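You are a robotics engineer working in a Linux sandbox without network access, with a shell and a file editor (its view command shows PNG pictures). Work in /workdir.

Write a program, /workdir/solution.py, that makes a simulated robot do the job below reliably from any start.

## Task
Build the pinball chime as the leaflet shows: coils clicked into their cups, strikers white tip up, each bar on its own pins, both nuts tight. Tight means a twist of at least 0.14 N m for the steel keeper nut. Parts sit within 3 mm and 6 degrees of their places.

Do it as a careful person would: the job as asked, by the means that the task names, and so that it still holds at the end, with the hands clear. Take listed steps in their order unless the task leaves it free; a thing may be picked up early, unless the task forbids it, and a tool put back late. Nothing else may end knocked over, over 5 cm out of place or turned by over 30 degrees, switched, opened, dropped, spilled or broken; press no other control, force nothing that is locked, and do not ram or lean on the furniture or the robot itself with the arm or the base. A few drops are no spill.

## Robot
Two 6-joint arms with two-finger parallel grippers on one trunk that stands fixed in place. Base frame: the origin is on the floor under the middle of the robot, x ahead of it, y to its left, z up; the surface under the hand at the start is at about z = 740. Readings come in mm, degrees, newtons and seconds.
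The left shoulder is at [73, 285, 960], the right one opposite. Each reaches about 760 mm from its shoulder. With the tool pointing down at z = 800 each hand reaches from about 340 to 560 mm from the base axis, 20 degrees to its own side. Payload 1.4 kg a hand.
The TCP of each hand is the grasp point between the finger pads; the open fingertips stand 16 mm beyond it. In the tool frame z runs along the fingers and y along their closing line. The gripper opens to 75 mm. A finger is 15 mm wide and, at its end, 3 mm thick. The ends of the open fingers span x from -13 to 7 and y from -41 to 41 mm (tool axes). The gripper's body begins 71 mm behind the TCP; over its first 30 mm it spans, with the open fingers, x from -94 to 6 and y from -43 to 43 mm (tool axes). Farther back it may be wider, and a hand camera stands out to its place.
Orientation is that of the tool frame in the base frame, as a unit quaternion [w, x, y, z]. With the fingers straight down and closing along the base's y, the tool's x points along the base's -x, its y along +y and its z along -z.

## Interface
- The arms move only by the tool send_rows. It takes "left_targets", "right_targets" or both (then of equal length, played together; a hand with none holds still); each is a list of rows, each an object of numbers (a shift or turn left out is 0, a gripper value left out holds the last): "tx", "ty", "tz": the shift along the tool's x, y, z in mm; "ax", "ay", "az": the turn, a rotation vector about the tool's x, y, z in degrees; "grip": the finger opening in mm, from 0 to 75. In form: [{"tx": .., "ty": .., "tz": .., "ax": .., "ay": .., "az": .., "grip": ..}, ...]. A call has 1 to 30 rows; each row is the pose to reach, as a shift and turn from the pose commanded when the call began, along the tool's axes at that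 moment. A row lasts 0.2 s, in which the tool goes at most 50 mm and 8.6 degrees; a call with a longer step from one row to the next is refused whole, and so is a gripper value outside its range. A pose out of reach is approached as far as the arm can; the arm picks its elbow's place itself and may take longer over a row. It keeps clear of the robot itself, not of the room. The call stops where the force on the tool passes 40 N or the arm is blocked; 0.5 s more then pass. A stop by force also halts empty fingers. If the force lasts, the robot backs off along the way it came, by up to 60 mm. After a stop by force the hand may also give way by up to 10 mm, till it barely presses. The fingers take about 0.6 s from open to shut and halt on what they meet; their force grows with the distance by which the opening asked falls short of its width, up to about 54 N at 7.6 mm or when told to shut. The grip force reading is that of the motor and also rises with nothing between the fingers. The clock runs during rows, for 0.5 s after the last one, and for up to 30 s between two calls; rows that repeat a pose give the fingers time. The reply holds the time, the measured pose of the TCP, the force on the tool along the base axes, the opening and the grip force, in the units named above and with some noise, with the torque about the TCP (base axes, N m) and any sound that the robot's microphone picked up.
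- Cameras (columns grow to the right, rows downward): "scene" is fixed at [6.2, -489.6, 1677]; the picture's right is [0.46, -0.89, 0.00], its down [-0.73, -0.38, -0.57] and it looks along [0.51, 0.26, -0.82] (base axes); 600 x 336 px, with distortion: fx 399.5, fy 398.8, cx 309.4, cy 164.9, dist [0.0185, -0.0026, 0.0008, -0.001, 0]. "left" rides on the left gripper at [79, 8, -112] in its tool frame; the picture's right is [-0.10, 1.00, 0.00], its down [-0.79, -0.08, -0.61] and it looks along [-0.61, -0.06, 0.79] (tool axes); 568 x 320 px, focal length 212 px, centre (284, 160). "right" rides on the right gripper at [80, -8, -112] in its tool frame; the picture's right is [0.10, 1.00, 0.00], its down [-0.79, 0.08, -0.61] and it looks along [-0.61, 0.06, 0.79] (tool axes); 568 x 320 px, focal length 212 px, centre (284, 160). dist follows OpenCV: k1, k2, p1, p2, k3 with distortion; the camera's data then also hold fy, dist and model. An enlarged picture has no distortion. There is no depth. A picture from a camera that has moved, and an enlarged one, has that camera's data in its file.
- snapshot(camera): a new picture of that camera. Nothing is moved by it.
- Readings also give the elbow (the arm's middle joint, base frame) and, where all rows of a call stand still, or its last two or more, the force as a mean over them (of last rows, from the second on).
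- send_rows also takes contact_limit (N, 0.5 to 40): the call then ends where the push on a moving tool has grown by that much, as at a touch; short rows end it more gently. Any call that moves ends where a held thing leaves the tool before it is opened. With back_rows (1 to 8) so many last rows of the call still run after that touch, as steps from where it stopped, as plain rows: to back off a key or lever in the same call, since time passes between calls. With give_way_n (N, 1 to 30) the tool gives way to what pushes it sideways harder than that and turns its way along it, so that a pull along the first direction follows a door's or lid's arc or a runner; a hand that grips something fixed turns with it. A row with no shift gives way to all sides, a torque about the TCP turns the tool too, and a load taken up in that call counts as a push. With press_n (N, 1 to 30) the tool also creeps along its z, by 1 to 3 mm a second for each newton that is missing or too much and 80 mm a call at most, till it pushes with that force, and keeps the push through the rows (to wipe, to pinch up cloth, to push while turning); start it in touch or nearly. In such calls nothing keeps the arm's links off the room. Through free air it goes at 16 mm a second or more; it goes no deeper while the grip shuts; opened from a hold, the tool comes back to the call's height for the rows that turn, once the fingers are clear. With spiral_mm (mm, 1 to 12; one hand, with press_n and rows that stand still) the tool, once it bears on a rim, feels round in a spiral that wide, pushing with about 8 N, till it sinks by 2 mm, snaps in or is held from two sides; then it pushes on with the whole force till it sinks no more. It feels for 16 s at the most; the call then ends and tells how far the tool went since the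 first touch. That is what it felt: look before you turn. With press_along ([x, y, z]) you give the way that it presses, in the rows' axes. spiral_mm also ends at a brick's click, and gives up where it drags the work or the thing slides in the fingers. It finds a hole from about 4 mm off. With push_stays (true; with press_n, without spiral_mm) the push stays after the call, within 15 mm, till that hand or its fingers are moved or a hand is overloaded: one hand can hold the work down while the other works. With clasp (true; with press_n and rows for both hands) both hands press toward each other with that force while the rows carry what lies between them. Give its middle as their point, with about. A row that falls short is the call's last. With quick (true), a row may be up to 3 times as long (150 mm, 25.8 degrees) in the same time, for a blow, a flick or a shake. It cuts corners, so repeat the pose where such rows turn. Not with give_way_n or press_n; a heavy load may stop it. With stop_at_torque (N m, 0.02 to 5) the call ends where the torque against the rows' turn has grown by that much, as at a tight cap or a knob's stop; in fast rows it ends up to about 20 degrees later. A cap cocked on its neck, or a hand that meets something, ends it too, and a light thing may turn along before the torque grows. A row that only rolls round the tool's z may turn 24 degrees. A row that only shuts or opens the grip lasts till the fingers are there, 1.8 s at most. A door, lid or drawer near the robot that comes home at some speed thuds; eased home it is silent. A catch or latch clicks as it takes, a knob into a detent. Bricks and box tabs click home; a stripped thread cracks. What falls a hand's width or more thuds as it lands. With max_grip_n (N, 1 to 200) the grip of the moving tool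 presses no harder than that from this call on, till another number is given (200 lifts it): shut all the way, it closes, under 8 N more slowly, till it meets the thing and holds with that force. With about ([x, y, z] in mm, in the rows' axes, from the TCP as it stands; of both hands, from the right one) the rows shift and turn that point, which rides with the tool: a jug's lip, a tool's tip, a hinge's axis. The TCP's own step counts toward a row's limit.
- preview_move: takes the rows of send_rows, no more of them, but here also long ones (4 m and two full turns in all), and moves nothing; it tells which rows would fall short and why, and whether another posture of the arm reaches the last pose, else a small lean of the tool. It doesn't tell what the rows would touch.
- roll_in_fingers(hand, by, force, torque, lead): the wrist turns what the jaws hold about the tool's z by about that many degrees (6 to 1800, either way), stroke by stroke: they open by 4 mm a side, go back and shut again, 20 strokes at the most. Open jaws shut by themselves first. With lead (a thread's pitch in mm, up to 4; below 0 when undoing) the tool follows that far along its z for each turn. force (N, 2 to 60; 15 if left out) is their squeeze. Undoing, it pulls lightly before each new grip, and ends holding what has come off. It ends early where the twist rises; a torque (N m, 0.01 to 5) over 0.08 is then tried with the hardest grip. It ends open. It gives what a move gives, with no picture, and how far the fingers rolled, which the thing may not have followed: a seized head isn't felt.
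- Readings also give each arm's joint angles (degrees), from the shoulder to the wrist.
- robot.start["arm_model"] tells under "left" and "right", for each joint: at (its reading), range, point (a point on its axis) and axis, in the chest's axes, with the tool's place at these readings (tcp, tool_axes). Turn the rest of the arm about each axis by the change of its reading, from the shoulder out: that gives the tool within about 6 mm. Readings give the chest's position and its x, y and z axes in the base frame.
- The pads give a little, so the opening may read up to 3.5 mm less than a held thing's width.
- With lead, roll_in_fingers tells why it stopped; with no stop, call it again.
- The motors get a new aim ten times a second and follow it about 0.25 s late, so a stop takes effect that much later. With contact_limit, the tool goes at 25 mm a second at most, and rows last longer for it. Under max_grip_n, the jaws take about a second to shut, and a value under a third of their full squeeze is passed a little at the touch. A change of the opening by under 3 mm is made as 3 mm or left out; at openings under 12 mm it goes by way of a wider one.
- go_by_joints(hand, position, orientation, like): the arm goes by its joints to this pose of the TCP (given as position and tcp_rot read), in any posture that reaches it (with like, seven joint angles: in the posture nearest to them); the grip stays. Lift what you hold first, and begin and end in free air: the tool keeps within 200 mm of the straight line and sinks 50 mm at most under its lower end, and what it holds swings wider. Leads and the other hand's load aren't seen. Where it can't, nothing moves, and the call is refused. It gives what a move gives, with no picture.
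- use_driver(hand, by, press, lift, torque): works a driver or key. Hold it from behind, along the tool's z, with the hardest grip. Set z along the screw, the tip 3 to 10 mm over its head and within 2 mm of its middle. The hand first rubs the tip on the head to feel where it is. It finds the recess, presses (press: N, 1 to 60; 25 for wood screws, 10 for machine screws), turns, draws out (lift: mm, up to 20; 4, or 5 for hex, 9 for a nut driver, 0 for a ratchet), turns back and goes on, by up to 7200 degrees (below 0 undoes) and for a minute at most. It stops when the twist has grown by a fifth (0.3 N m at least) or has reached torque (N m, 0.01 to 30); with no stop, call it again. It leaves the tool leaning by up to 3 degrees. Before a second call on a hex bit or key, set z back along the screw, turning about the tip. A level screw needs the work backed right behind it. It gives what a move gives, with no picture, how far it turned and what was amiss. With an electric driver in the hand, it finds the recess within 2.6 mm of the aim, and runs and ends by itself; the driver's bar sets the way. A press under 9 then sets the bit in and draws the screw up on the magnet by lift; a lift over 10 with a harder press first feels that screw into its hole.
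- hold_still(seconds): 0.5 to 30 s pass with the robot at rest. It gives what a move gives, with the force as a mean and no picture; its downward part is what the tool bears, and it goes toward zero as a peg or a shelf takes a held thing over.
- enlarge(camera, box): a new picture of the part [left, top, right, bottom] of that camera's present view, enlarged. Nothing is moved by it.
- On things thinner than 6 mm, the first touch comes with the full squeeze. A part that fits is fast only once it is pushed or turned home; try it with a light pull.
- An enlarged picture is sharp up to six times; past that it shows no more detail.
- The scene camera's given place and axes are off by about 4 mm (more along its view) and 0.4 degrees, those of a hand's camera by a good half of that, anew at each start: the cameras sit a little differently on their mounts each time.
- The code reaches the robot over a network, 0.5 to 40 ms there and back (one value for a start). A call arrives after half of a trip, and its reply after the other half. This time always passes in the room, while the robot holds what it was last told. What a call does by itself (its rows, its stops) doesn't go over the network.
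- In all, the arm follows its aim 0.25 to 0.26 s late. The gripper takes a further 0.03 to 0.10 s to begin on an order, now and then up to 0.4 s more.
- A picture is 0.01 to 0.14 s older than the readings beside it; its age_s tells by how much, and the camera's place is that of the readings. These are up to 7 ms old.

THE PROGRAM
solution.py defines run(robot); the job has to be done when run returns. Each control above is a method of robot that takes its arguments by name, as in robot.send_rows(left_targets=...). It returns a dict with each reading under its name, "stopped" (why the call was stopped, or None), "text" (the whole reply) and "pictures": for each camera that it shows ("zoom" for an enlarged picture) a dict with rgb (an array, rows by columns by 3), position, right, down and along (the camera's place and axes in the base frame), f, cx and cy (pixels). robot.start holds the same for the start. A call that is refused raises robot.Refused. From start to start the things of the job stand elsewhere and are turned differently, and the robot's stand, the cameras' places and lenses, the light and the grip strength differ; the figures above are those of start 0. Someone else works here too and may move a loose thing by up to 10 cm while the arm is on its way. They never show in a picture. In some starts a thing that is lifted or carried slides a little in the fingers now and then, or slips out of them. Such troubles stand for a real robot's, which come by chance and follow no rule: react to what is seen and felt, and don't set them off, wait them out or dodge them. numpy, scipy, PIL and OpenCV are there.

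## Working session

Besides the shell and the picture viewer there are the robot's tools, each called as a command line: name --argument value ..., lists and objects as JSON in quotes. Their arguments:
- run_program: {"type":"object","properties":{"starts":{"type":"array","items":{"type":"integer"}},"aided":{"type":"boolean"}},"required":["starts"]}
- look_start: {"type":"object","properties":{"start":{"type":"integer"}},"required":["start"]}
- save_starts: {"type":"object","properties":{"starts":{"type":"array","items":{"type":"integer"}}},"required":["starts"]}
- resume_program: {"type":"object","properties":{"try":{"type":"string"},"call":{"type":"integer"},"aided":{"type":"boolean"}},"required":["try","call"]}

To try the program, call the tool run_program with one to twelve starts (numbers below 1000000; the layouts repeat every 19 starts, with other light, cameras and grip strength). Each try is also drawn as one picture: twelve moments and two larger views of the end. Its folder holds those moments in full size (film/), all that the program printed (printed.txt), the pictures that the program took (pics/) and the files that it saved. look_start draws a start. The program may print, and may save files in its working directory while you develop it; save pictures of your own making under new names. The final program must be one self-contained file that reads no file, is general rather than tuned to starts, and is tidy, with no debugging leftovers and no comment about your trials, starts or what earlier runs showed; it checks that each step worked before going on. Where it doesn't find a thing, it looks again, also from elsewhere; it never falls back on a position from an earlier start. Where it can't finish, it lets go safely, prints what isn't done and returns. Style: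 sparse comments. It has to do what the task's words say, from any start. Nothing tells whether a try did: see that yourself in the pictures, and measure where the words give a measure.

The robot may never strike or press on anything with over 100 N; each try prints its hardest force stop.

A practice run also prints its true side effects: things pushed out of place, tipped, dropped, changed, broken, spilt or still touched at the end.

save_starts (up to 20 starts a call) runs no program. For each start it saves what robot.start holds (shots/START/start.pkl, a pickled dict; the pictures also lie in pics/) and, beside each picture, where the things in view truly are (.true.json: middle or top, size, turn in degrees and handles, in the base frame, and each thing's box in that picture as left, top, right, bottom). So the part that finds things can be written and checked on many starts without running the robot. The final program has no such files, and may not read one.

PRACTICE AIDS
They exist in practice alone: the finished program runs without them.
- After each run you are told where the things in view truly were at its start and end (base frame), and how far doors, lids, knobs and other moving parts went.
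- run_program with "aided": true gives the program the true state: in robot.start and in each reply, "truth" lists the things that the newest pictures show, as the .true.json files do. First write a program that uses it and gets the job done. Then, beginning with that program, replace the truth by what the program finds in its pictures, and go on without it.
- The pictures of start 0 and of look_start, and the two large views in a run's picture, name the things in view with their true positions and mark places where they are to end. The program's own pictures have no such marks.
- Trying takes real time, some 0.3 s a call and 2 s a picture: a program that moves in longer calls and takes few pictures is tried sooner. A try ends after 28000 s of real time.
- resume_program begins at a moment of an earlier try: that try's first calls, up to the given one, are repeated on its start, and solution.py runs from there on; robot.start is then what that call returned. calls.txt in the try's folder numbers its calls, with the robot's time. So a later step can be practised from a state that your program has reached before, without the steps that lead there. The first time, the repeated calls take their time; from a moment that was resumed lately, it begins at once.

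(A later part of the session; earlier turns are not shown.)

```bash
cd /workdir; cat src/e_things.py src/f_bench.py
```

```text
# ---------------------------------------------------------------- things and grasps

CLEAR = TABLE + STUD_TOP + 14
GAPE = 14.0
TIPS = hand_pieces(0)[0]
Way = namedtuple("Way", "merit arm hold")
Rest = namedtuple("Rest", "level shape poses sunk", defaults=[0])


class Thing:
    """Something on the table. Its place is relative to its bed, if it stands on another thing."""

    def __init__(self, name, shape, level, period=360, landmarks=()):
        self.name, self.own, self.level, self.period, self.landmarks = name, shape, level, period, landmarks
        self.rests = [Rest(z, shape, yawed(np.eye(4), range(0, period or 1, 4))) for z in {level, TABLE}]
        self.bed, self.place, self.riders = None, None, []
        self.last_seen = None

    @property
    def T(self):
        return self.place if self.bed is None else self.bed.T @ self.place

    @T.setter
    def T(self, T):
        self.place = T if self.bed is None else inv(self.bed.T) @ T

    @property
    def shape(self):
        s = Shape().add(self.own, (0, 0, 0))
        for rider in self.riders:
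            s.add(rider.own, rider.place[:3, 3], 0.4 * (rider.kind in self.landmarks))
        return s

    def set_on(self, bed, place):
        if self.bed:
            self.bed.riders.remove(self)
        self.bed, self.place = bed, place
        if bed:
            bed.riders.append(self)


class Part(Thing):
    """A part to be fitted; round ones have no period.

    It is pinched across width, pinch[0] above its foot and pinch[1] beyond the TCP,
    with the hand heading along way (own axes).
    """

    def __init__(self, kind, name, shape, level, width, pinch, force, way=None, shifts=(0,), ends=((0, 0, 0),)):
        super().__init__(name, shape, level, 0 if way is None else 180)
        self.ends, self.drop = np.array(ends, float), 10.0 if kind == "striker" else 0.0
        cube = np.array([(x, y, z) for x in (-18, 18) for y in (-18, 18) for z in (0, 5)])
        self.spots = [shape.corners()] if way is None else [end + cube for end in self.ends]
        self.kind, self.width, self.pinch, self.force = kind, width, pinch, force
        self.way, self.shifts, self.tried = way or 0, shifts, []
        self.hand, self.berth = Hand(width, width + GAPE), 1.6 if kind == "strip" else 6.0
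        self.upright, self.middle = shape, shape.corners()[:, 2].max() / 2 * UP
        if way is None:
            tumbled = tumbled_shape(kind)
            self.on_side = pose(width / 2 * UP, rot((0, 90, 0))) @ pose(-self.middle)
            self.flip = pose(self.middle, rot((180, 0, 0))) @ pose(-self.middle)
            attitudes = [yawed(self.on_side, range(0, 360, 10))]
            if kind == "nut":
                on_collar = pose(9.4 * UP, rot((0, 47, 0))) @ pose(-self.middle)
                attitudes += [[self.flip], yawed(on_collar, range(0, 360, 20))]
            grounds = TABLE + np.array([0, PLATE, BLOCK_TOP])
            self.rests = [Rest(level, shape, [np.eye(4)], grounds[-1] - level)] * (kind == "striker")
            self.rests += [Rest(z, shape, [np.eye(4)]) for z in grounds]
            self.rests += [Rest(z, tumbled, poses) for z in grounds for poses in attitudes]

    def hold(self, tilt, shift=0, drop=0):
        """The tool's pose in the part's axes."""
        pinch = pose((shift, 0, self.pinch[0] - drop), downward(0, tilt))
        return flat(0, 0, 0, self.way) @ pinch @ pose(-self.pinch[1] * UP)

    @property
    def holds(self):
        """Merits and tool poses of the holds to choose from."""
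        if self.tumbled:
            return [(1 - drop / 80, self.hold(tilt, 0, drop))
                    for tilt in range(-180, 180, 5) for drop in np.arange(0, self.pinch[0] - 8, 11)]
        return [(1 - abs(shift) / 300, self.hold(tilt, shift)) for tilt in range(0, 49, 4) for shift in self.shifts]

    def polarity(self, view, T):
        """Above 1 if it is the right way up at T (camera axes): by the white tip, or the label's longer line."""
        if self.kind == "striker":
            skins = (view.skin(T, 5.4, z + np.arange(4)) for z in (3, 49))
            whites = (light * (np.hypot(red, yellow) < 0.45 * light) for light, red, yellow in skins)
            foot, top = (np.nanpercentile(np.append(white, 1), 30) + 10 for white in whites)
        else:
            foot, top = (np.nansum(np.abs(np.diff(view.skin(T, 15.5, z + np.arange(4))[0]))) + 1 for z in (15.3, 21.6))
        return top / foot

    def overturn(self, T):
        """Takes the part to be the other way up than a pose has it; gives the right pose."""
        self.own = self.rests[-1].shape
        return T @ self.flip

    @property
    def tumbled(self):
        return self.own is not self.upright

    @property
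    def sway(self):
        """The lean from which it is left to fall into place when it is put down."""
        return 22 if self.tumbled and self.kind != "striker" else 0

    def floor(self, T):
        return float(min(apply(T, self.own.marks[:, :3])[:, 2].min(), T[2, 3]))

    def grounded(self, T):
        """Whether, at T, it leaves the fingertips no room under its foot."""
        return self.tumbled or self.floor(T) < TABLE + 7


class Hand:
    """The room that the hand takes up between two openings."""

    def __init__(self, narrow, wide):
        pieces = [np.vstack(pair) for pair in zip(hand_pieces(narrow), hand_pieces(wide))]
        self.bulk = np.vstack(pieces[1:3] + pieces[4:])
        faces = [np.unique(ConvexHull(piece).equations.round(5), axis=0) for piece in pieces]
        self.faces, self.firsts = np.vstack(faces), np.cumsum([0] + [len(f) for f in faces[:-1]])

    def clearance(self, T, cloud):
        P = apply(inv(T), cloud)
        P = P[(P[:, 2] < 40) & (np.abs(P[:, 1]) < 90) & (np.abs(P[:, 0]) < 125)]
        apart = np.maximum.reduceat(P @ self.faces[:, :3].T + self.faces[:, 3], self.firsts, 1)
        return float(min(apart.min(initial=30), apply(T, self.bulk)[:, 2].min() - TABLE + 1))


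def stance(arm, part, hold, site, cloud, sway=0):
    """The merit (0 to 1 if it will do) and the best tool pose for a part held so at site; it may lean by sway."""
    way, pinch = bearing(site[:3, 3] - arm.chain.base), pose(part.pinch[1] * UP)
    floor, grounded = part.floor(site), part.grounded(site)
    if part.kind == "nut" or part.tumbled:
        apart = np.hypot(*(cloud - apply(site, part.middle))[:, :2].T)
        cloud = cloud[(apart > 25 + 25 * part.tumbled) | (cloud[:, 2] > floor + 4)]
    if part.period:
        spins = np.array([0, 180])
    elif lying(site):
        spins = np.array([0, 180]) - heading_of(hold)
    else:
        turns = np.outer((0, 10, 20, 30, 45, 60) + (80, 100, 120) * part.tumbled, (-1, 1)).ravel()[1:]
        spins = np.sign(site[2, 2]) * (way + turns - heading_of(site @ hold))
    best = -9.0, None
    for spin in spins:
        T = site @ flat(0, 0, 0, spin) @ hold
        lean = np.clip(np.clip(tilt_of(T), -25, 44) - tilt_of(T), -sway, sway)
        T = T @ pinch @ pose(R=rot((0, -lean, 0))) @ inv(pinch)
        if abs(tilt_of(T)) > 70:
            continue
        if grounded:
            T = raised(T, max(0, floor + 1.5 - apply(T, TIPS)[:, 2].min()))
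        merit = 1 - abs(wrap(heading_of(T) - way)) / 450 - abs(tilt_of(T)) / 240 - abs(lean) / 100
        merit *= 0.5 ** sum(norm(gap(T, tried)) < 14 for tried in part.tried)
        if merit > best[0]:
            merit *= min((part.hand.clearance(T, cloud) - 2) / part.berth, 1)
        if merit > max(best[0], 0):
            merit *= min((arm.room(T) - 2) / 12, arm.room(raised(T, max(45, CLEAR - site[2, 3]))) / 10, 1)
        if merit > best[0]:
            best = merit, T
    return best


# ---------------------------------------------------------------- finding things

def rank(fit):
    return fit.good + fit.score


class Bench:
    """The two arms, and where everything is."""

    def __init__(self, robot):
        state = {k: v for k, v in robot.start.items() if k != "pictures"}
        self.arms = [Arm(robot, side, state) for side in ("left", "right")]
        self.frame = Thing("frame", frame_shape(), TABLE, landmarks=("coil",))
        self.block = Thing("parts block", block_shape(), TABLE, landmarks=("coil", "striker", "nut"))
        on_block, on_rest = TABLE + BLOCK_TOP, TABLE + RAILS
        self.coils = [Part("coil", "coil", coil_shape(), on_block, 31, (27, 2), 60) for _ in NOTES]
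        self.strikers = [Part("striker", "striker", striker_shape(), TABLE + 5, 11, (46, 8), 30) for _ in NOTES]
        self.nuts = [Part("nut", "nut", nut_shape(), on_block, 20, (9.5, 12), 25) for _ in range(2)]
        self.bars = {note: Part("bar", note + " bar", bar_shape(length, span), on_rest, 32, (2, 8), 40, 90,
                                (0, -15, min(12 - length / 2, -55)), ((0, -span / 2, 0), (0, span / 2, 0)))
                     for note, (_, length, span) in NOTES.items()}
        self.strip = Part("strip", "keeper strip", strip_shape(), on_rest, 20, (2.5, 10), 40, 0, (0, -28, 28, -78),
                          ((-STUD_X, 0, 0), (STUD_X, 0, 0)))
        for k in range(3):
            self.coils[k].set_on(self.block, flat(64 * (k - 1), 68, BLOCK_TOP))
            self.strikers[k].set_on(self.block, flat(62 * (k - 1), 0, 5))
        for nut, x in zip(self.nuts, (-35, 35)):
            nut.set_on(self.block, flat(x, -65, BLOCK_TOP))
        self.things = [self.frame, self.block, self.strip, *self.bars.values(),
                       *self.coils, *self.strikers, *self.nuts]
        self.trained, self.rests = [], None

    def standing(self):
        held = [arm.load for arm in self.arms]
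        return [t for t in self.things if t not in held and (t.bed or t).place is not None]

    def cloud(self, but):
        """Points on all things but one; the rests of the flat parts count as obstacles to the round ones."""
        clouds = [apply(t.T, t.own.cloud()) for t in self.standing() if t is not but]
        return np.vstack(clouds + ([self.rests] if but and not but.period else []))

    def screen(self, arm, view, thing):
        """Tells the view what may hide a thing."""
        back = inv(arm.camera)
        view.solids = [(t.own, back @ t.T) for t in self.standing() if t is not thing and t.bed is not thing]
        if arm.load not in (None, thing):
            view.solids.append((arm.load.own, inv(arm.mount) @ arm.held))

    def match(self, arm, view, thing, T, slack):
        """Fits a standing thing that is within slack of T."""
        loose = 1 if arm in self.trained else 4
        if lying(T):
            sigma = (2, slack, slack, slack, 1, 0.01)
        elif isinstance(thing, Part):
            lean, spin = (0.5 * loose, slack / 2) if thing.period else (0.3, 0.01)
            sigma = (slack, slack, loose * (0.4 if thing.bed is self.block else 2), lean, lean, spin)
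        else:
            sigma = (slack + 4 * loose,) * 3 + (loose, loose, 3)
        fit = Fit(view, thing.shape, inv(arm.camera) @ T, sigma, slack, thing.middle if lying(T) else (0, 0, 0))
        enough = fit.count > (40 if thing.period else 12)
        fit.good = enough and fit.score > 0.55
        return fit

    def scan(self, arm, view, thing, centre, reach, poses):
        """Fits of a thing at its likeliest places round centre, the best first."""
        cell = 1.5 if not thing.period else 2.0 if reach < 50 else 3.0 if isinstance(thing, Part) else 4.0
        found = seek(view, arm.camera, thing.shape, centre, reach, poses, cell)
        others = [t for t in self.standing() if t.name == thing.name and t is not thing]
        fits = [self.match(arm, view, thing, T, 4 * cell) for T in found]
        for fit in fits:
            T = arm.camera @ fit.T
            fit.good &= all(norm(apply(T, t.middle) - apply(t.T, t.middle)) > 0.7 * t.width + 3 for t in others)
        return sorted(fits, key=rank, reverse=True)

    def note(self, arm, thing, fit):
        if thing.period and thing.bed is None:
            if thing.place is None:
                thing.T = arm.camera @ fit.T
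            arm.learn(thing, fit)
        thing.T = arm.camera @ fit.T

    def sight(self, arm, view, thing):
        """Updates a thing's pose from a view; it may have been moved."""
        self.screen(arm, view, thing)
        if thing.bed is self.block:
            thing.place = flat(*thing.place[:2, 3], thing.level - TABLE, yaw_of(thing.place))
        fit = self.match(arm, view, thing, thing.T, 4)
        if thing.bed is self.frame:
            fit = max(fit, self.match(arm, view, thing, thing.T, 1.2), key=rank)
        if fit.score < 0.7 or not fit.good:
            fit = max(fit, self.match(arm, view, thing, thing.T, 10), key=rank)
        if fit.score < 0.7 or not fit.good:
            turns = yawed(pose(R=thing.T[:3, :3]), range(-6, 7, 2) if thing.period or lying(thing.T) else [0])
            again = self.scan(arm, view, thing, thing.T[:3, 3], 36 if thing.period else 24, turns)[0]
            if again.score > (0.55 if thing.period else 0.66):
                fit = max(fit, again, key=rank)
        if fit.good:
            self.note(arm, thing, fit)
        return fit.good

    def ground(self, point):
        """The height at which a round part would come to rest there."""
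        for bed in (self.block, self.frame):
            slab = bed.own.boxes[0]
            if bed.place is not None and (np.abs(apply(inv(bed.T), point)[:2]) < slab[3:5]).all():
                return TABLE + slab[5]
        return TABLE

    def possible(self, view, thing, fit):
        """Whether a part found so rests on something, and not inside or under another thing."""
        if not isinstance(thing, Part):
            return True
        top = apply(fit.place, thing.middle)
        top[2] = apply(fit.place, thing.own.marks[:, :3])[:, 2].max()
        resting = thing.period or self.ground(top) == fit.rest.level + fit.rest.sunk
        return resting and not view.covered(apply(fit.T @ inv(fit.place), [top]))[0]

    def candidates(self, arm, view, thing, centre, reach, sectors=1):
        """Good fits of a lost thing, in all the ways that it may have come to rest; the most complete first."""
        self.screen(arm, view, thing)
        steps = np.linspace(-reach, reach, 5)
        grounds = {self.ground(centre + (x, y, 0)) for x in steps for y in steps}
        rests, fits = [rest for rest in thing.rests if thing.period or rest.level + rest.sunk in grounds], []
        for rest, poses in [(r, p) for r in rests for p in np.array_split(r.poses, sectors) if len(p)]:
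            thing.own = rest.shape
            for fit in self.scan(arm, view, thing, np.r_[centre[:2], rest.level], reach, poses):
                fit.rest, fit.place = rest, arm.camera @ fit.T
                if fit.good and self.possible(view, thing, fit):
                    fits.append(fit)
        return sorted(fits, key=lambda fit: -fit.whole - fit.score)

    def discover(self, arm, things, centre, reach):
        """Searches all that the hand camera sees; gives the places where something shows only in part."""
        view, hints = arm.look_round(), []
        for thing in things:
            fits = self.candidates(arm, view, thing, centre, reach)
            if not thing.period:
                points = [apply(fit.place, thing.middle) for fit in fits if fit.whole > 0.35]
                points = [p for k, p in enumerate(points) if all(norm(p - q) > 20 for q in points[:k])]
                points.sort(key=lambda p: norm(p - thing.last_seen) > 90)
                any(self.examine(arm, thing, point) for point in points[:4])
                continue
            least = (0.58, 0.58) if isinstance(thing, Part) else (0.66, 0.3)
            sure = next((fit for fit in fits if fit.score > least[0] and fit.whole > least[1]), None)
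            if sure:
                thing.level = sure.rest.level
                self.note(arm, thing, sure)
            else:
                hints += [fit.place[:3, 3] for fit in fits if fit.score > 0.65][:1]
        return hints

    def examine(self, arm, part, point):
        """Looks closely at what may be a lost round part, to tell how it lies."""
        for swing in (0, 45, -45):
            with suppress(Failed):
                self.travel(arm, self.viewpoint(arm, point, 120, swing), 75)
            view = arm.look(point + 38 * np.vstack([np.eye(3), -np.eye(3)]))
            fits = self.candidates(arm, view, part, point, 18, 12)
            if not fits:
                return False
            fit = fits[0]
            polarity = np.inf if part.kind == "nut" else part.polarity(view, fit.T)
            if fit.score > 0.6 and fit.whole > 0.45 and not 0.8 < polarity < 1.25:
                break
        else:
            return False
        part.level, part.own = fit.rest.level, fit.rest.shape
        if polarity < 1:
            fit.T = part.overturn(fit.T)
        if not part.tumbled and part.level + fit.rest.sunk == TABLE + BLOCK_TOP:
            part.set_on(self.block, np.eye(4))
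        self.note(arm, part, fit)
        return True

    # ------------------------------------------------------------ getting about

    def home(self, arm, swing=0):
        out = rot((0, 0, swing * np.sign(arm.chain.base[1])))[:2, 0]
        return pose((*(arm.chain.base[:2] + 200 * out), TABLE + 240), downward(0, 0))

    def over(self, arm, T):
        """T, raised till the hand and its load clear everything."""
        return raised(T, max(0.0, CLEAR - arm.lowest(T)))

    def clear(self, arm, step=15.0):
        rise = self.over(arm, arm.tool)[2, 3] - arm.tool[2, 3]
        if rise > 3:
            arm.lift(rise, step)

    def travel(self, arm, goal, grip=None, exact=False):
        """Parks the other arm out of the way, and goes to goal or above it."""
        other, hand = self.arms[arm is self.arms[0]], apply(goal, [(0, 0, 0), (100, 0, -150)])[:, :2]
        swings = [swing for swing in (0, 25) if np.hypot(*(hand - self.home(other, swing)[:2, 3]).T).min() > 230]
        self.park(other, min(swings, default=50))
        self.cross(arm, goal, grip, exact)

    def cross(self, arm, goal, grip=None, exact=False):
        arm.parked = None
        self.clear(arm)
        for extra in (0, 30, 60):
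            target = raised(self.over(arm, goal), extra)
            if arm.approach(target, grip, 35) if exact else arm.move(target, grip=grip):
                return
            if norm(gap(arm.tool, target)[:3]) < 25:
                return
            arm.lift(30, 10)
        raise Failed("the way is blocked")

    def park(self, arm, swing=0):
        if arm.parked is None or arm.parked < swing:
            self.cross(arm, self.home(arm, swing))
            arm.parked = swing

    def viewpoint(self, arm, point, height, swing=0.0):
        """A pose in reach from which the camera sees a point, clear of the fingers."""
        way = bearing(point - arm.chain.base)
        for tilt in (0, 10, 20, 30, 40):
            R = downward(way + swing, tilt)
            eye, ray = R @ arm.mount[:3, 3], R @ (-0.3, 0, 1)
            ahead = eye - ray * (height + eye[2]) / ray[2]
            for short in (0, 30) if tilt < 40 else range(0, 400, 40):
                T = pose((*(point - ahead - short * rot((0, 0, way))[:, 0])[:2], TABLE + height), R)
                if arm.room(T) > 5:
                    return T
        return self.home(arm)

    def train(self, arm):
        """Learns an arm's joint errors from views of the frame."""
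        if arm in self.trained:
            return
        for height, swing in ((190, 0), (150, -35), (150, 35), (130, 0)):
            with suppress(Failed):
                self.travel(arm, self.viewpoint(arm, self.frame.T[:3, 3], height, swing), 75)
            view = arm.look(apply(self.frame.T, self.frame.own.corners()), wide=True)
            self.screen(arm, view, self.frame)
            turns = yawed(flat(0, 0, 0, yaw_of(self.frame.T)), range(-32, 33, 4))
            fit = self.scan(arm, view, self.frame, self.frame.T[:3, 3], 140, turns)[0]
            if fit.good:
                self.note(arm, self.frame, fit)
        self.trained.append(arm)

    def reconcile(self):
        """Corrects the arms' first joints so that both see the frame in the same place."""
        left, right = self.arms
        if left.anchor is not self.frame or right.anchor is not self.frame:
            return
        rays = [arm.anchor_place[:2] - arm.chain.base[:2] for arm in self.arms]
        J = np.array([(*np.radians((-y, x)), 2) for x, y in rays]).T * (1, -1)
        turns = np.linalg.lstsq(J, wrap(right.anchor_place - left.anchor_place) * (1, 1, 2), rcond=None)[0]
        if np.abs(turns).max() < 6:
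            for arm, turn in zip(self.arms, turns):
                arm.errors[0] += turn * arm.chain.axes[0, 2]
                arm.anchor = None
            self.frame.T = flat(*right.chain.base, turns[1]) @ pose(-right.chain.base) @ self.frame.T

    def search(self, things, points):
        """Looks from above one point after another, and again where something half shows."""
        looks, tried = [np.r_[point[:2], 0] for point in points], []
        while missing := [thing for thing in things if thing.place is None]:
            looks = [look for look in looks if all(norm(look - other) > 45 for other in tried)]
            if not looks or len(tried) > 30:
                raise Hopeless(f"the {missing[0].name} was not found")
            tried.append(looks[0])
            point, swing = np.r_[looks[0][:2], TABLE], looks[0][2]
            arm = min(self.arms, key=lambda a: norm(point - a.chain.base))
            height, reach = (250, 260) if missing[0].period else (170, 170)
            with suppress(Failed):
                self.travel(arm, self.viewpoint(arm, point, height - swing, swing), 0)
            hints = self.discover(arm, missing, point, reach)
            looks = [np.r_[hint[:2], swing] for swing in (0, 50) for hint in hints] + looks

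    def survey(self):
        for arm in self.arms:
            self.park(arm)
            if not any(arm.find_mount() for _ in range(3)):
                print(f"The {arm.side} camera is used with its given place.")
        table = [np.array([x, y, TABLE]) for x in (480, 330, 650) for y in (0, -250, 250, -480, 450)]
        for arm in self.arms[::-1]:
            if self.frame.place is None:
                table = self.discover(arm, [self.frame], table[0], 420) + table
        self.search([self.frame], table)
        for arm in self.arms:
            self.train(arm)
        self.reconcile()
        beside = apply(self.frame.T, [(250, 30, 0), (-200, -130, 0), (-320, 0, 0)])
        self.search([self.block], [beside[0]] + table)
        self.search([self.strip, *self.bars.values()], [*beside[1:]] + table)
        self.rests = np.vstack([apply(t.T, t.own.cloud()) for t in (self.strip, *self.bars.values())])

    def forget(self, thing):
        if thing.place is not None:
            thing.last_seen = thing.T[:3, 3]
            thing.set_on(None, None)

    def find_lost(self):
        """Searches round the places where the missing things were last seen."""
        for thing in self.things:
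            if thing.place is None and all(arm.load is not thing for arm in self.arms):
                ring = [rot((0, 0, a))[:, 0] * r for r in (90, 190) for a in (0, 180, 90, 270)]
                self.search([thing], thing.last_seen + np.array([(0, 0, 0)] + ring))
```

```bash
cd /workdir; cat src/g_job.py
```

```text
# ---------------------------------------------------------------- picking and placing

class Builder(Bench):
    def __init__(self, robot):
        super().__init__(robot)
        self.fitted, self.todo = [], [step[0] for step in self.steps()]

    def ways(self, part, site, among=None, sway=0):
        """Those arms and holds that will do for a part at site, the best first."""
        if among is None:
            among = [Way(merit, arm, hold) for merit, hold in part.holds for arm in self.arms]
        cloud = self.cloud(part)
        ways = [way._replace(merit=way.merit * stance(way.arm, part, way.hold, site, cloud, sway)[0]) for way in among]
        return sorted((way for way in ways if way.merit > 0), key=lambda way: -way.merit)

    def free_spots(self, part):
        """Poses on the bare table, among the things of the job, that leave room for a part; the best first."""
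        taken = np.vstack([self.rests, self.cloud(part)])[::3, :2]
        hull, near = ConvexHull(taken).equations, cKDTree(taken)
        outline, spots, chosen = part.own.cloud()[::5], [], []
        for x in range(240, 720, 10):
            for y in range(-560, 560, 20):
                way = np.mean([bearing((x, y) - arm.chain.base[:2]) for arm in self.arms])
                for turn in (0, -20, 20, -40, 40, -60, 60) if part.period else (0,):
                    T = flat(x, y, TABLE, way + turn - part.way)
                    points = apply(T, outline)[:, :2]
                    if (points @ hull[:, :2].T + hull[:, 2]).max() < 15 and (room := near.query(points)[0].min()) > 16:
                        spots.append((min(room, 45) - abs(turn) / 10 - np.hypot(x - 380, y) / 12, T))
        for _, T in sorted(spots, key=lambda spot: -spot[0]):
            if len(chosen) < 30 and all(norm(gap(T, other)) > 35 for other in chosen):
                chosen.append(T)
        return chosen

    def stopover(self, part, inward, onward, spots):
        """The merit, way in and spot of the best change from one of the inward ways to one of the onward ways."""
        best = 0.0, None, None
        for spot in spots if inward else []:
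            first = self.ways(part, spot, inward, part.sway)
            if first and first[0].merit > best[0]:
                then = [1.0] if onward is None else [way.merit for way in self.ways(part, spot, onward)]
                merit = min(first[0].merit, max(then, default=0))
                if merit > best[0]:
                    best = merit, first[0], spot
            if best[0] > 0.6 * min(inward[0].merit, onward[0].merit if onward else 1):
                break
        return best

    def righting(self, part, inward):
        """A stopover that stands a tumbled part up, or else lays it so that the next one can."""
        spots = self.free_spots(part)[:10]
        best = self.stopover(part, inward, None, spots)
        if best[0] < 0.15:
            onward = [way._replace(merit=1.0) for spot in spots[:2] for way in self.ways(part, spot, None, part.sway)
                      if abs(tilt_of(way.hold)) > 35]
            laid = [spot @ T for spot in spots[:5] for T in yawed(part.on_side, range(0, 360, 30))]
            merit, way, spot = self.stopover(part, inward, onward, laid)
            if merit / 3 > best[0]:
                best = merit / 3, way, spot
        return best

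    def plan(self, parts, site):
        """The part and way that do best on the trip to site, and the spot for a change of grasp if it takes one."""
        upright, plans = [part for part in parts if not part.tumbled], []
        if upright:
            onward = self.onward(upright[0], site)
            plans = [(way.merit, part, way, None) for part in upright for way in self.ways(part, part.T, onward)[:1]]
        for part in upright:
            if onward and all(plan[0] < 0.3 * onward[0].merit for plan in plans):
                merit, way, spot = self.stopover(part, self.ways(part, part.T)[:10], onward[:10], self.free_spots(part))
                plans += [(0.4 * merit, part, way, spot)] if way else []
        for part in parts:
            if part.tumbled and not plans:
                merit, way, spot = self.righting(part, self.ways(part, part.T))
                plans += [(merit, part, way, spot)] if way else []
        if not plans:
            raise Hopeless(f"no hand can take the {parts[0].name} to its place")
        return max(plans, key=lambda plan: plan[0])[1:]

    def onward(self, part, site):
        """The ways of fitting a part; from a steep hand the holes of a flat one can't be seen."""
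        return [way for way in self.ways(part, site) if not part.period or tilt_of(way.hold) < 38]

    def see_part(self, arm, part):
        """Updates the pose of a part, and that of its bed if enough of it is in view."""
        for _ in range(2):
            things = [part.bed, part] if part.bed else [part]
            view = arm.look(*(apply(thing.T, thing.own.corners()) for thing in things), wide=not part.bed)
            if part.bed and len(view.visible(part.bed.shape, inv(arm.camera) @ part.bed.T)[0]) < 70:
                things = [part]
            missing = next((thing for thing in things if not self.sight(arm, view, thing)), None)
            if not missing:
                return
        raise Lost(missing)

    def reach(self, arm, part, hold):
        """Sets the open fingers round a part; hold is in the part's axes."""
        self.travel(arm, raised(part.T @ hold, 40), 60, exact=True)
        top = apply(part.T, part.own.corners())[:, 2].max() - apply(part.T @ hold, TIPS)[:, 2].min()
        pinch = np.array([0, 0, part.pinch[1]])
        for k in range(6):
            self.see_part(arm, part)
            goal = raised(part.T @ hold, 0 if k else top + 10)
            point = apply(arm.tool, pinch)
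            shift, turn = apply(goal, pinch) - point, norm(gap(goal, arm.tool)[3:])
            if k > 1 and norm(shift) < 1.0 + 0.2 * k and turn < 2:
                return
            if k < 2 or turn >= 2:
                arm.approach(goal, part.width + GAPE)
            else:
                arm.trim(point, 0.8 * shift)

    def pick(self, arm, part, hold):
        hold = inv(part.T) @ stance(arm, part, hold, part.T, self.cloud(part))[1]
        self.reach(arm, part, hold)
        if part.grounded(part.T) and apply(part.T @ hold, TIPS)[:, 2].min() < part.floor(part.T) + 2.5:
            arm.steer(arm.pushing(apply(arm.tool, 16 * UP), (0.5, 1, 1.5, 1.5)))
        arm.jaws(0, part.force)
        if abs(arm.width - part.width + 1) > 3.5:
            arm.jaws(part.width + 2 * GAPE)
            raise Lost(part)
        place, pinch = part.place, apply(hold, part.pinch[1] * UP)
        with suppress(Lost):
            self.see_part(arm, part)
        if norm(apply(part.place, pinch) - apply(place, pinch)) > 6:
            part.place = place
        arm.load, arm.held = part, inv(arm.tool) @ part.T @ flat(0, 0, 0, heading_of(hold) - part.way)
        self.forget(part)
        arm.lift(28, 6)

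    def see_load(self, arm, view):
        """Measures how the load sits in the fingers."""
        part = arm.load
        self.screen(arm, view, part)
        start, pivot = inv(arm.mount) @ arm.held, apply(inv(arm.held), (0, 0, part.pinch[1]))
        spin = 1.0 if part.period else 0.01
        fit = Fit(view, part.own, start, (0.5, 0.5, 0.5, 0.7, 0.7, 0.7 * spin), 1.5, pivot)
        wide = Fit(view, part.own, start, (3, 3, 3, 5, 5, 3 * spin), 6, pivot)
        if wide.score > fit.score + 0.1:
            fit = wide
        if fit.score < 0.6:
            centre = pose((0, 0, part.pinch[1]))
            slid = [inv(arm.mount) @ centre @ pose((x, 0, z), rot((0, a, 0))) @ inv(centre) @ arm.held
                    for a in (0, -12, 12, -24, 24) for x in (0, -8, 8) for z in (0, 7)]
            fits = [Fit(view, part.own, T, (5, 5, 5, 7, 7, 3 * spin), 6, pivot) for T in slid]
            fit = max([fit] + [f for f in fits if f.score > 0.65 and f.count > 0.6 * fit.count], key=lambda f: f.score)
        if fit.score > 0.5:
            arm.held = arm.mount @ fit.T
        return fit.score > 0.5

    def offset(self, arm, seat):
        """Looks, and gives the load's pose in the axes of its seat."""
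        load, site = arm.tool @ arm.held, self.frame.T @ seat
        details = [np.vstack([apply(load, spot), apply(site, spot)]) for spot in arm.load.spots]
        for _ in range(3):
            view = arm.look(*details, apply(self.frame.T, self.frame.own.corners()))
            missing = self.frame if not self.sight(arm, view, self.frame) else \
                None if self.see_load(arm, view) else arm.load
            if not missing:
                return inv(self.frame.T @ seat) @ arm.tool @ arm.held
        raise Lost(missing)

    def miss(self, part, off):
        return float(np.hypot(*(apply(off, part.ends) - part.ends)[:, :2].T).max())

    def over_seat(self, arm, seat, height):
        return self.frame.T @ seat @ flat(0, 0, height) @ inv(arm.held)

    def carry(self, arm, seat, entry):
        """Takes the load to above its seat; gives the seat turned to suit the hand."""
        part = arm.load
        site = raised(self.frame.T @ seat, part.drop)
        turned = stance(arm, part, inv(arm.held), site, self.cloud(part))[1] @ arm.held
        seat = seat @ flat(0, 0, 0, yaw_of(inv(site) @ turned))
        self.travel(arm, self.over_seat(arm, seat, entry + 15), exact=True)
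        self.offset(arm, seat)
        arm.approach(self.over_seat(arm, seat, entry + 13))
        self.offset(arm, seat)
        return seat

    def line_up(self, arm, seat, height):
        """Brings the load to a height over its seat, averaging out the scatter of the approaches."""
        part, off, gain = arm.load, None, 1.0
        for k in range(6):
            if off is None or lean_of(off) > 1.5 or self.miss(part, pose(R=off[:3, :3])) > 0.5:
                arm.approach(self.over_seat(arm, seat, height))
                gain = 0.9
            else:
                point = apply(arm.tool @ arm.held, (0, 0, 0))
                arm.trim(point, gain * (apply(self.frame.T @ seat, height * UP) - point))
                gain = 0.6
            off = self.offset(arm, seat)
            if self.miss(part, off) < 0.6 + 0.1 * k and lean_of(off) < 1.5:
                break
        return off

    def insert(self, arm, seat, entry, stop):
        """Lowers the load past the height entry to the height stop."""
        part = arm.load
        for attempt in range(6):
            off = self.line_up(arm, seat, entry + 2.5)
            arm.lift(entry - 2 - off[2, 3], 2)
            off = self.offset(arm, seat)
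            if apply(off, part.ends)[:, 2].max() > entry - 3 and self.miss(part, off) < 2:
                push = (5.0 if part.kind == "coil" else 2.5) + 0.5 * attempt
                forces = push * np.array([0.2, 0.4, 0.6, 0.8, 1, 1, 1, 0.6, 0.3, 0])
                path = arm.pushing((arm.tool @ arm.held)[:3, 3], forces)
                arm.steer(path[:-3] + [raised(T, -4) for T in path[-3:]])
                off = self.offset(arm, seat)
            if apply(off, part.ends)[:, 2].max() < entry - 2.5 and self.miss(part, off) < 2:
                arm.lift(min(stop - off[2, 3], -0.5))
                return
        raise Failed(f"the {part.name} did not go in")

    def press(self, arm):
        """Pushes the load down till it snaps in."""
        arm.heard = ""
        for slant, most in ((0.25, 25), (0.1, 33)):
            rest, done = arm.aim, 0
            path = arm.pushing((arm.tool @ arm.held)[:3, 3], np.arange(1, most + 1), slant)
            for upto in range(17, most + 1, 4):
                if not arm.steer(path[done + 1:upto:2] + [path[upto - 1]] * 2):
                    arm.aim, done = arm.read, 0
                    break
                done = upto
                if arm.heard:
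                    break
            arm.steer(path[:done][::-3] + arm.line(path[0] if done else arm.aim, rest, 8))
            if arm.heard:
                return
        raise Failed(f"the {arm.load.name} did not snap in")

    def let_go(self, arm, seat):
        part = arm.load
        arm.load = None
        arm.jaws(part.width + GAPE)
        part.set_on(self.frame, seat)
        self.clear(arm, 8)
        return part

    def put_down(self, arm, spot=None):
        """Leaves the load on the table, at spot or wherever there is room."""
        part = arm.load
        self.clear(arm)
        spots = self.free_spots(part)
        if part.tumbled:
            spots += [T @ side for T in spots[:5] for side in yawed(part.on_side, range(0, 360, 45))]
        for spot in ([] if spot is None else [spot]) + spots:
            merit, goal = stance(arm, part, inv(arm.held), spot, self.cloud(part), part.sway)
            if merit > 0:
                break
        else:
            raise Failed(f"there is no room to put the {part.name} down")
        release = goal @ arm.held
        self.travel(arm, raised(goal, 40), exact=True)
        for height in (16, 8):
            view = arm.look(apply(arm.tool @ arm.held, part.own.corners()), wide=True)
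            self.see_load(arm, view)
            if not part.tumbled or part.kind == "striker":
                goal = release @ inv(arm.held)
            arm.approach(raised(goal, TABLE + height - arm.lowest(goal)))
        for _ in range(8):
            before = arm.tool[2, 3]
            arm.lift(-4, 2)
            if before - arm.tool[2, 3] < 1.2 and arm.lowest(arm.tool) < TABLE + 7:
                break
        else:
            raise Failed(f"the {part.name} did not get down to the table")
        arm.lift(3)
        left = arm.tool @ arm.held
        arm.load, part.level = None, TABLE
        part.set_on(None, flat(*left[:2, 3], TABLE, yaw_of(left)))
        arm.jaws(part.width + GAPE + 16 * part.tumbled)
        self.clear(arm, 8)
        if part.tumbled:
            self.forget(part)
            self.examine(arm, part, apply(left, part.middle))

    # ------------------------------------------------------------ the nuts

    def plan_strokes(self, nut):
        """The arm, tilt and first and last heading of the widest easy stroke round a nut."""
        site, cloud = nut.T[:3, 3], self.cloud(nut)
        cloud = cloud[np.hypot(*(cloud - site)[:, :2].T) > 25]
        best = 0.0, None
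        for arm in self.arms:
            way = bearing(site - arm.chain.base)
            for tilt in range(0, 49, 6):
                def free(turn):
                    T = flat(*site, way + turn) @ nut.hold(tilt, 0)
                    in_reach = arm.room(raised(T, 12)) > 14 and arm.room(raised(T, 50)) > 5
                    return in_reach and nut.hand.clearance(T, cloud) > 6

                first, last = (side * next((a for a in range(0, 90, 10) if not free(side * (a + 10))), 90)
                               for side in (1, -1))
                if free(0) and first - last + 50 - tilt > best[0] and first > last:
                    best = first - last + 50 - tilt, (arm, tilt, way + first, way + last)
        if best[1] is None:
            raise Hopeless("no hand can turn the nut")
        return best[1]

    def turned(self, arm, nut, angle):
        """The aim after the hand has gone round the nut's axis."""
        axis = pose(nut.T[:3, 3])
        return arm.as_read(axis @ flat(0, 0, 0, angle) @ inv(axis) @ arm.tool) @ inv(arm.read) @ arm.aim

    def stray(self, arm, nut):
        """Looks, and gives the shift that would centre the open fingers on a nut."""
        place = nut.place
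        seen = self.sight(arm, arm.look(apply(nut.T, nut.own.corners())), nut)
        middle, nut.place = apply(nut.T, (nut.pinch[0] + 0.5) * UP), place
        return seen * np.array([0.6, 0.6, 0.35]) * np.clip(middle - apply(arm.tool, nut.pinch[1] * UP), -5, 5)

    def twist(self, arm, nut):
        """The torque with which a nut resists being done up."""
        wrench = arm.wrench
        return wrench[5] + np.cross(arm.tool[:3, 3] - nut.T[:3, 3], wrench[:3])[2] / 1000

    def wring(self, arm, nut, path, enough):
        """Goes along a path in steps till the twist is enough; gives the twist reached twice, and the steps taken."""
        twists, taken = [0.0, self.twist(arm, nut)], 0
        while taken < len(path) and sorted(twists)[-2] < enough:
            arm.steer(arm.line(arm.aim, path[taken], 4, 4) + [path[taken]] * 2)
            twists.append(self.twist(arm, nut))
            taken += 1
        return sorted(twists)[-2], taken

    def screw(self, nut):
        """Runs a nut down its stud and tightens it; gives the twist beyond the arm's own friction."""
        arm, tilt, first, last = self.plan_strokes(nut)
        self.review(arm, nut)
        self.reach(arm, nut, flat(0, 0, 0, (first + last) / 2 - yaw_of(nut.T)) @ nut.hold(tilt, 0))
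        n = int(np.ceil((first - last) / 8))
        shares = np.r_[0, (np.arange(n) + 0.5) / n, 1]
        arc = [self.turned(arm, nut, (0.5 - s) * (first - last)) for s in shares]
        shifts, idle, hard = np.zeros((2, 3)), [0.05], [0.0]
        path, done = arc, len(arc) // 2
        for _ in range(int(4500 / (first - last))):
            arm.steer([raised(T, 4) for T in path[:done][::-1]] + [raised(path[0], 2), path[0]])
            shifts[0] += self.stray(arm, nut)
            path = [pose((1 - s, s) @ shifts) @ T for s, T in zip(shares, arc)]
            friction, done = np.clip(np.median(idle), 0.04, 0.08), 1
            arm.steer([path[0]] * 2, 0, max_grip_n=200)
            if arm.width < nut.width / 2:
                arm.jaws(nut.width + GAPE)
                raise Lost(nut)
            if max(hard) < TIGHT:
                free = arm.steer(path[1:], stop_at_torque=0.12)
                done = len(path) if free else 1 + int(np.argmin([norm(gap(arm.aim, T)[3:]) for T in path]))
                idle += [self.twist(arm, nut)] * free
            if done < len(path):
                twist, taken = self.wring(arm, nut, path[done:], friction + 1.5 * TIGHT)
                hard.append(twist - friction)
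                done += taken
            arm.jaws(nut.width + GAPE)
            if max(hard) > 1.5 * TIGHT or sum(twist > TIGHT for twist in hard) > 3:
                break
            if done == len(path):
                shifts[1] += self.stray(arm, nut)
        self.clear(arm, 8)
        nut.place = flat(*nut.place[:2, 3], NUT_SEAT + 1.5)
        self.review(arm, nut)
        if max(hard) < TIGHT or nut.place[2, 3] - NUT_SEAT > 3.2:
            raise Failed("the nut did not come down tight")
        return max(hard)

    # ------------------------------------------------------------ the job

    def steps(self):
        """In the leaflet's order: name, parts that will do, seat, and heights of entry, letting go and rest."""
        cups = {note: (x, BACK_ROW - span / 2) for note, (x, _, span) in NOTES.items()}
        for note, at in cups.items():
            yield f"coil of the {note} bar", self.coils, flat(*at, PLATE), RING - PLATE, 2, 0
        for note, at in cups.items():
            yield f"striker of the {note} bar", self.strikers, flat(*at, PLATE), 40, 10, 0
        for note, at in cups.items():
            yield f"{note} bar", [self.bars[note]], flat(*at, GROMMET), PIN_TOP - GROMMET, 0, 0
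        yield "keeper strip", [self.strip], flat(0, BACK_ROW, SHOULDER), STUD_TOP - SHOULDER, 0, 0
        for side, x in (("left", -STUD_X), ("right", STUD_X)):
            yield f"{side} nut", self.nuts, flat(x, BACK_ROW, NUT_SEAT), STUD_TOP - NUT_SEAT, 3.5, 4.4

    def fetch(self, parts, seat):
        """Gets one of the parts into a hand that can bring it to its seat."""
        for _ in range(6):
            self.find_lost()
            site = raised(self.frame.T @ seat, parts[0].drop)
            arm = next((arm for arm in self.arms if arm.load), None)
            if arm is None:
                part, way, spot = self.plan(parts, site)
                self.pick(way.arm, part, way.hold)
                if spot is None:
                    return way.arm
                self.put_down(way.arm, spot)
                continue
            part, inward = arm.load, [Way(1.0, arm, inv(arm.held))]
            if part.tumbled:
                self.put_down(arm, self.righting(part, inward)[2])
            elif stance(arm, part, inv(arm.held), site, self.cloud(part))[0] > -0.1:
                return arm
            else:
                self.put_down(arm, self.stopover(part, inward, self.onward(part, site)[:10], self.free_spots(part))[2])
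        raise Failed(f"the {parts[0].name} could not be brought near")

    def review(self, arm, part):
        """Looks at the frame and a part on it from above, and from the sides if need be."""
        for height, swing in ((150, 0), (140, 35), (140, -35)):
            self.travel(arm, self.viewpoint(arm, (part.T[:3, 3] + self.frame.T[:3, 3]) / 2, height, swing))
            try:
                return self.see_part(arm, part)
            except Lost as why:
                lost = why
        raise lost

    def seated(self, part, seat):
        off = inv(seat) @ part.place
        return self.miss(part, off) < 2.5 and abs(off[2, 3]) < 2.8 and lean_of(off) < 5

    def place(self, arm, seat, entry, stop, rest):
        part = arm.load
        seat = self.carry(arm, seat, entry)
        part.tried.append(self.over_seat(arm, seat, part.drop))
        self.insert(arm, seat, entry, stop)
        if part.kind == "coil":
            self.press(arm)
            return self.let_go(arm, seat)
        seat = raised(seat, rest)
        self.let_go(arm, seat)
        for look in (self.see_part, self.review):
            with suppress(Lost):
                look(arm, part)
                if self.seated(part, seat):
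                    part.place = seat
                    return part
        self.review(arm, part)
        if not self.seated(part, seat):
            raise Failed(f"the {part.name} does not sit in its place")
        part.place = seat
        return part

    def give_up_on(self, thing):
        """Marks a thing as missing, after freeing the hand that had it."""
        for arm in self.arms:
            if arm.load is thing and arm.width > thing.width / 2:
                self.put_down(arm)
            elif arm.load is thing:
                arm.load = None
                thing.set_on(None, arm.tool @ arm.held)
        if thing not in self.fitted:
            self.forget(thing)

    def persist(self, action):
        """Tries an action again and again, finding what has gone astray in between."""
        lost = None
        for tries_left in range(7, -1, -1):
            try:
                if lost:
                    self.give_up_on(lost)
                    lost = None
                self.find_lost()
                return action()
            except Failed as why:
                if not tries_left or isinstance(why, Hopeless):
                    raise
                print(f"Trying again: {why}.")
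                lost = why.thing if isinstance(why, Lost) else lost

    def build(self):
        self.survey()
        for name, parts, seat, *heights in self.steps():
            def fit():
                return self.place(self.fetch([p for p in parts if p not in self.fitted], seat), seat, *heights)

            part = self.persist(fit)
            self.fitted.append(part)
            if part.kind == "nut":
                print(f"{name}: tightened with {self.persist(lambda: self.screw(part)):.2f} N m")
            self.todo.remove(name)

    def retire(self):
        for arm in self.arms:
            if arm.load:
                self.put_down(arm)
        for arm in self.arms:
            self.park(arm)


def run(robot):
    builder = Builder(robot)
    for task in (builder.build, builder.retire):
        try:
            task()
        except Exception as why:
            print(f"Stopped: {why}.")
    print("Not done: " + ", ".join(builder.todo) if builder.todo else "The chime is built.")
```

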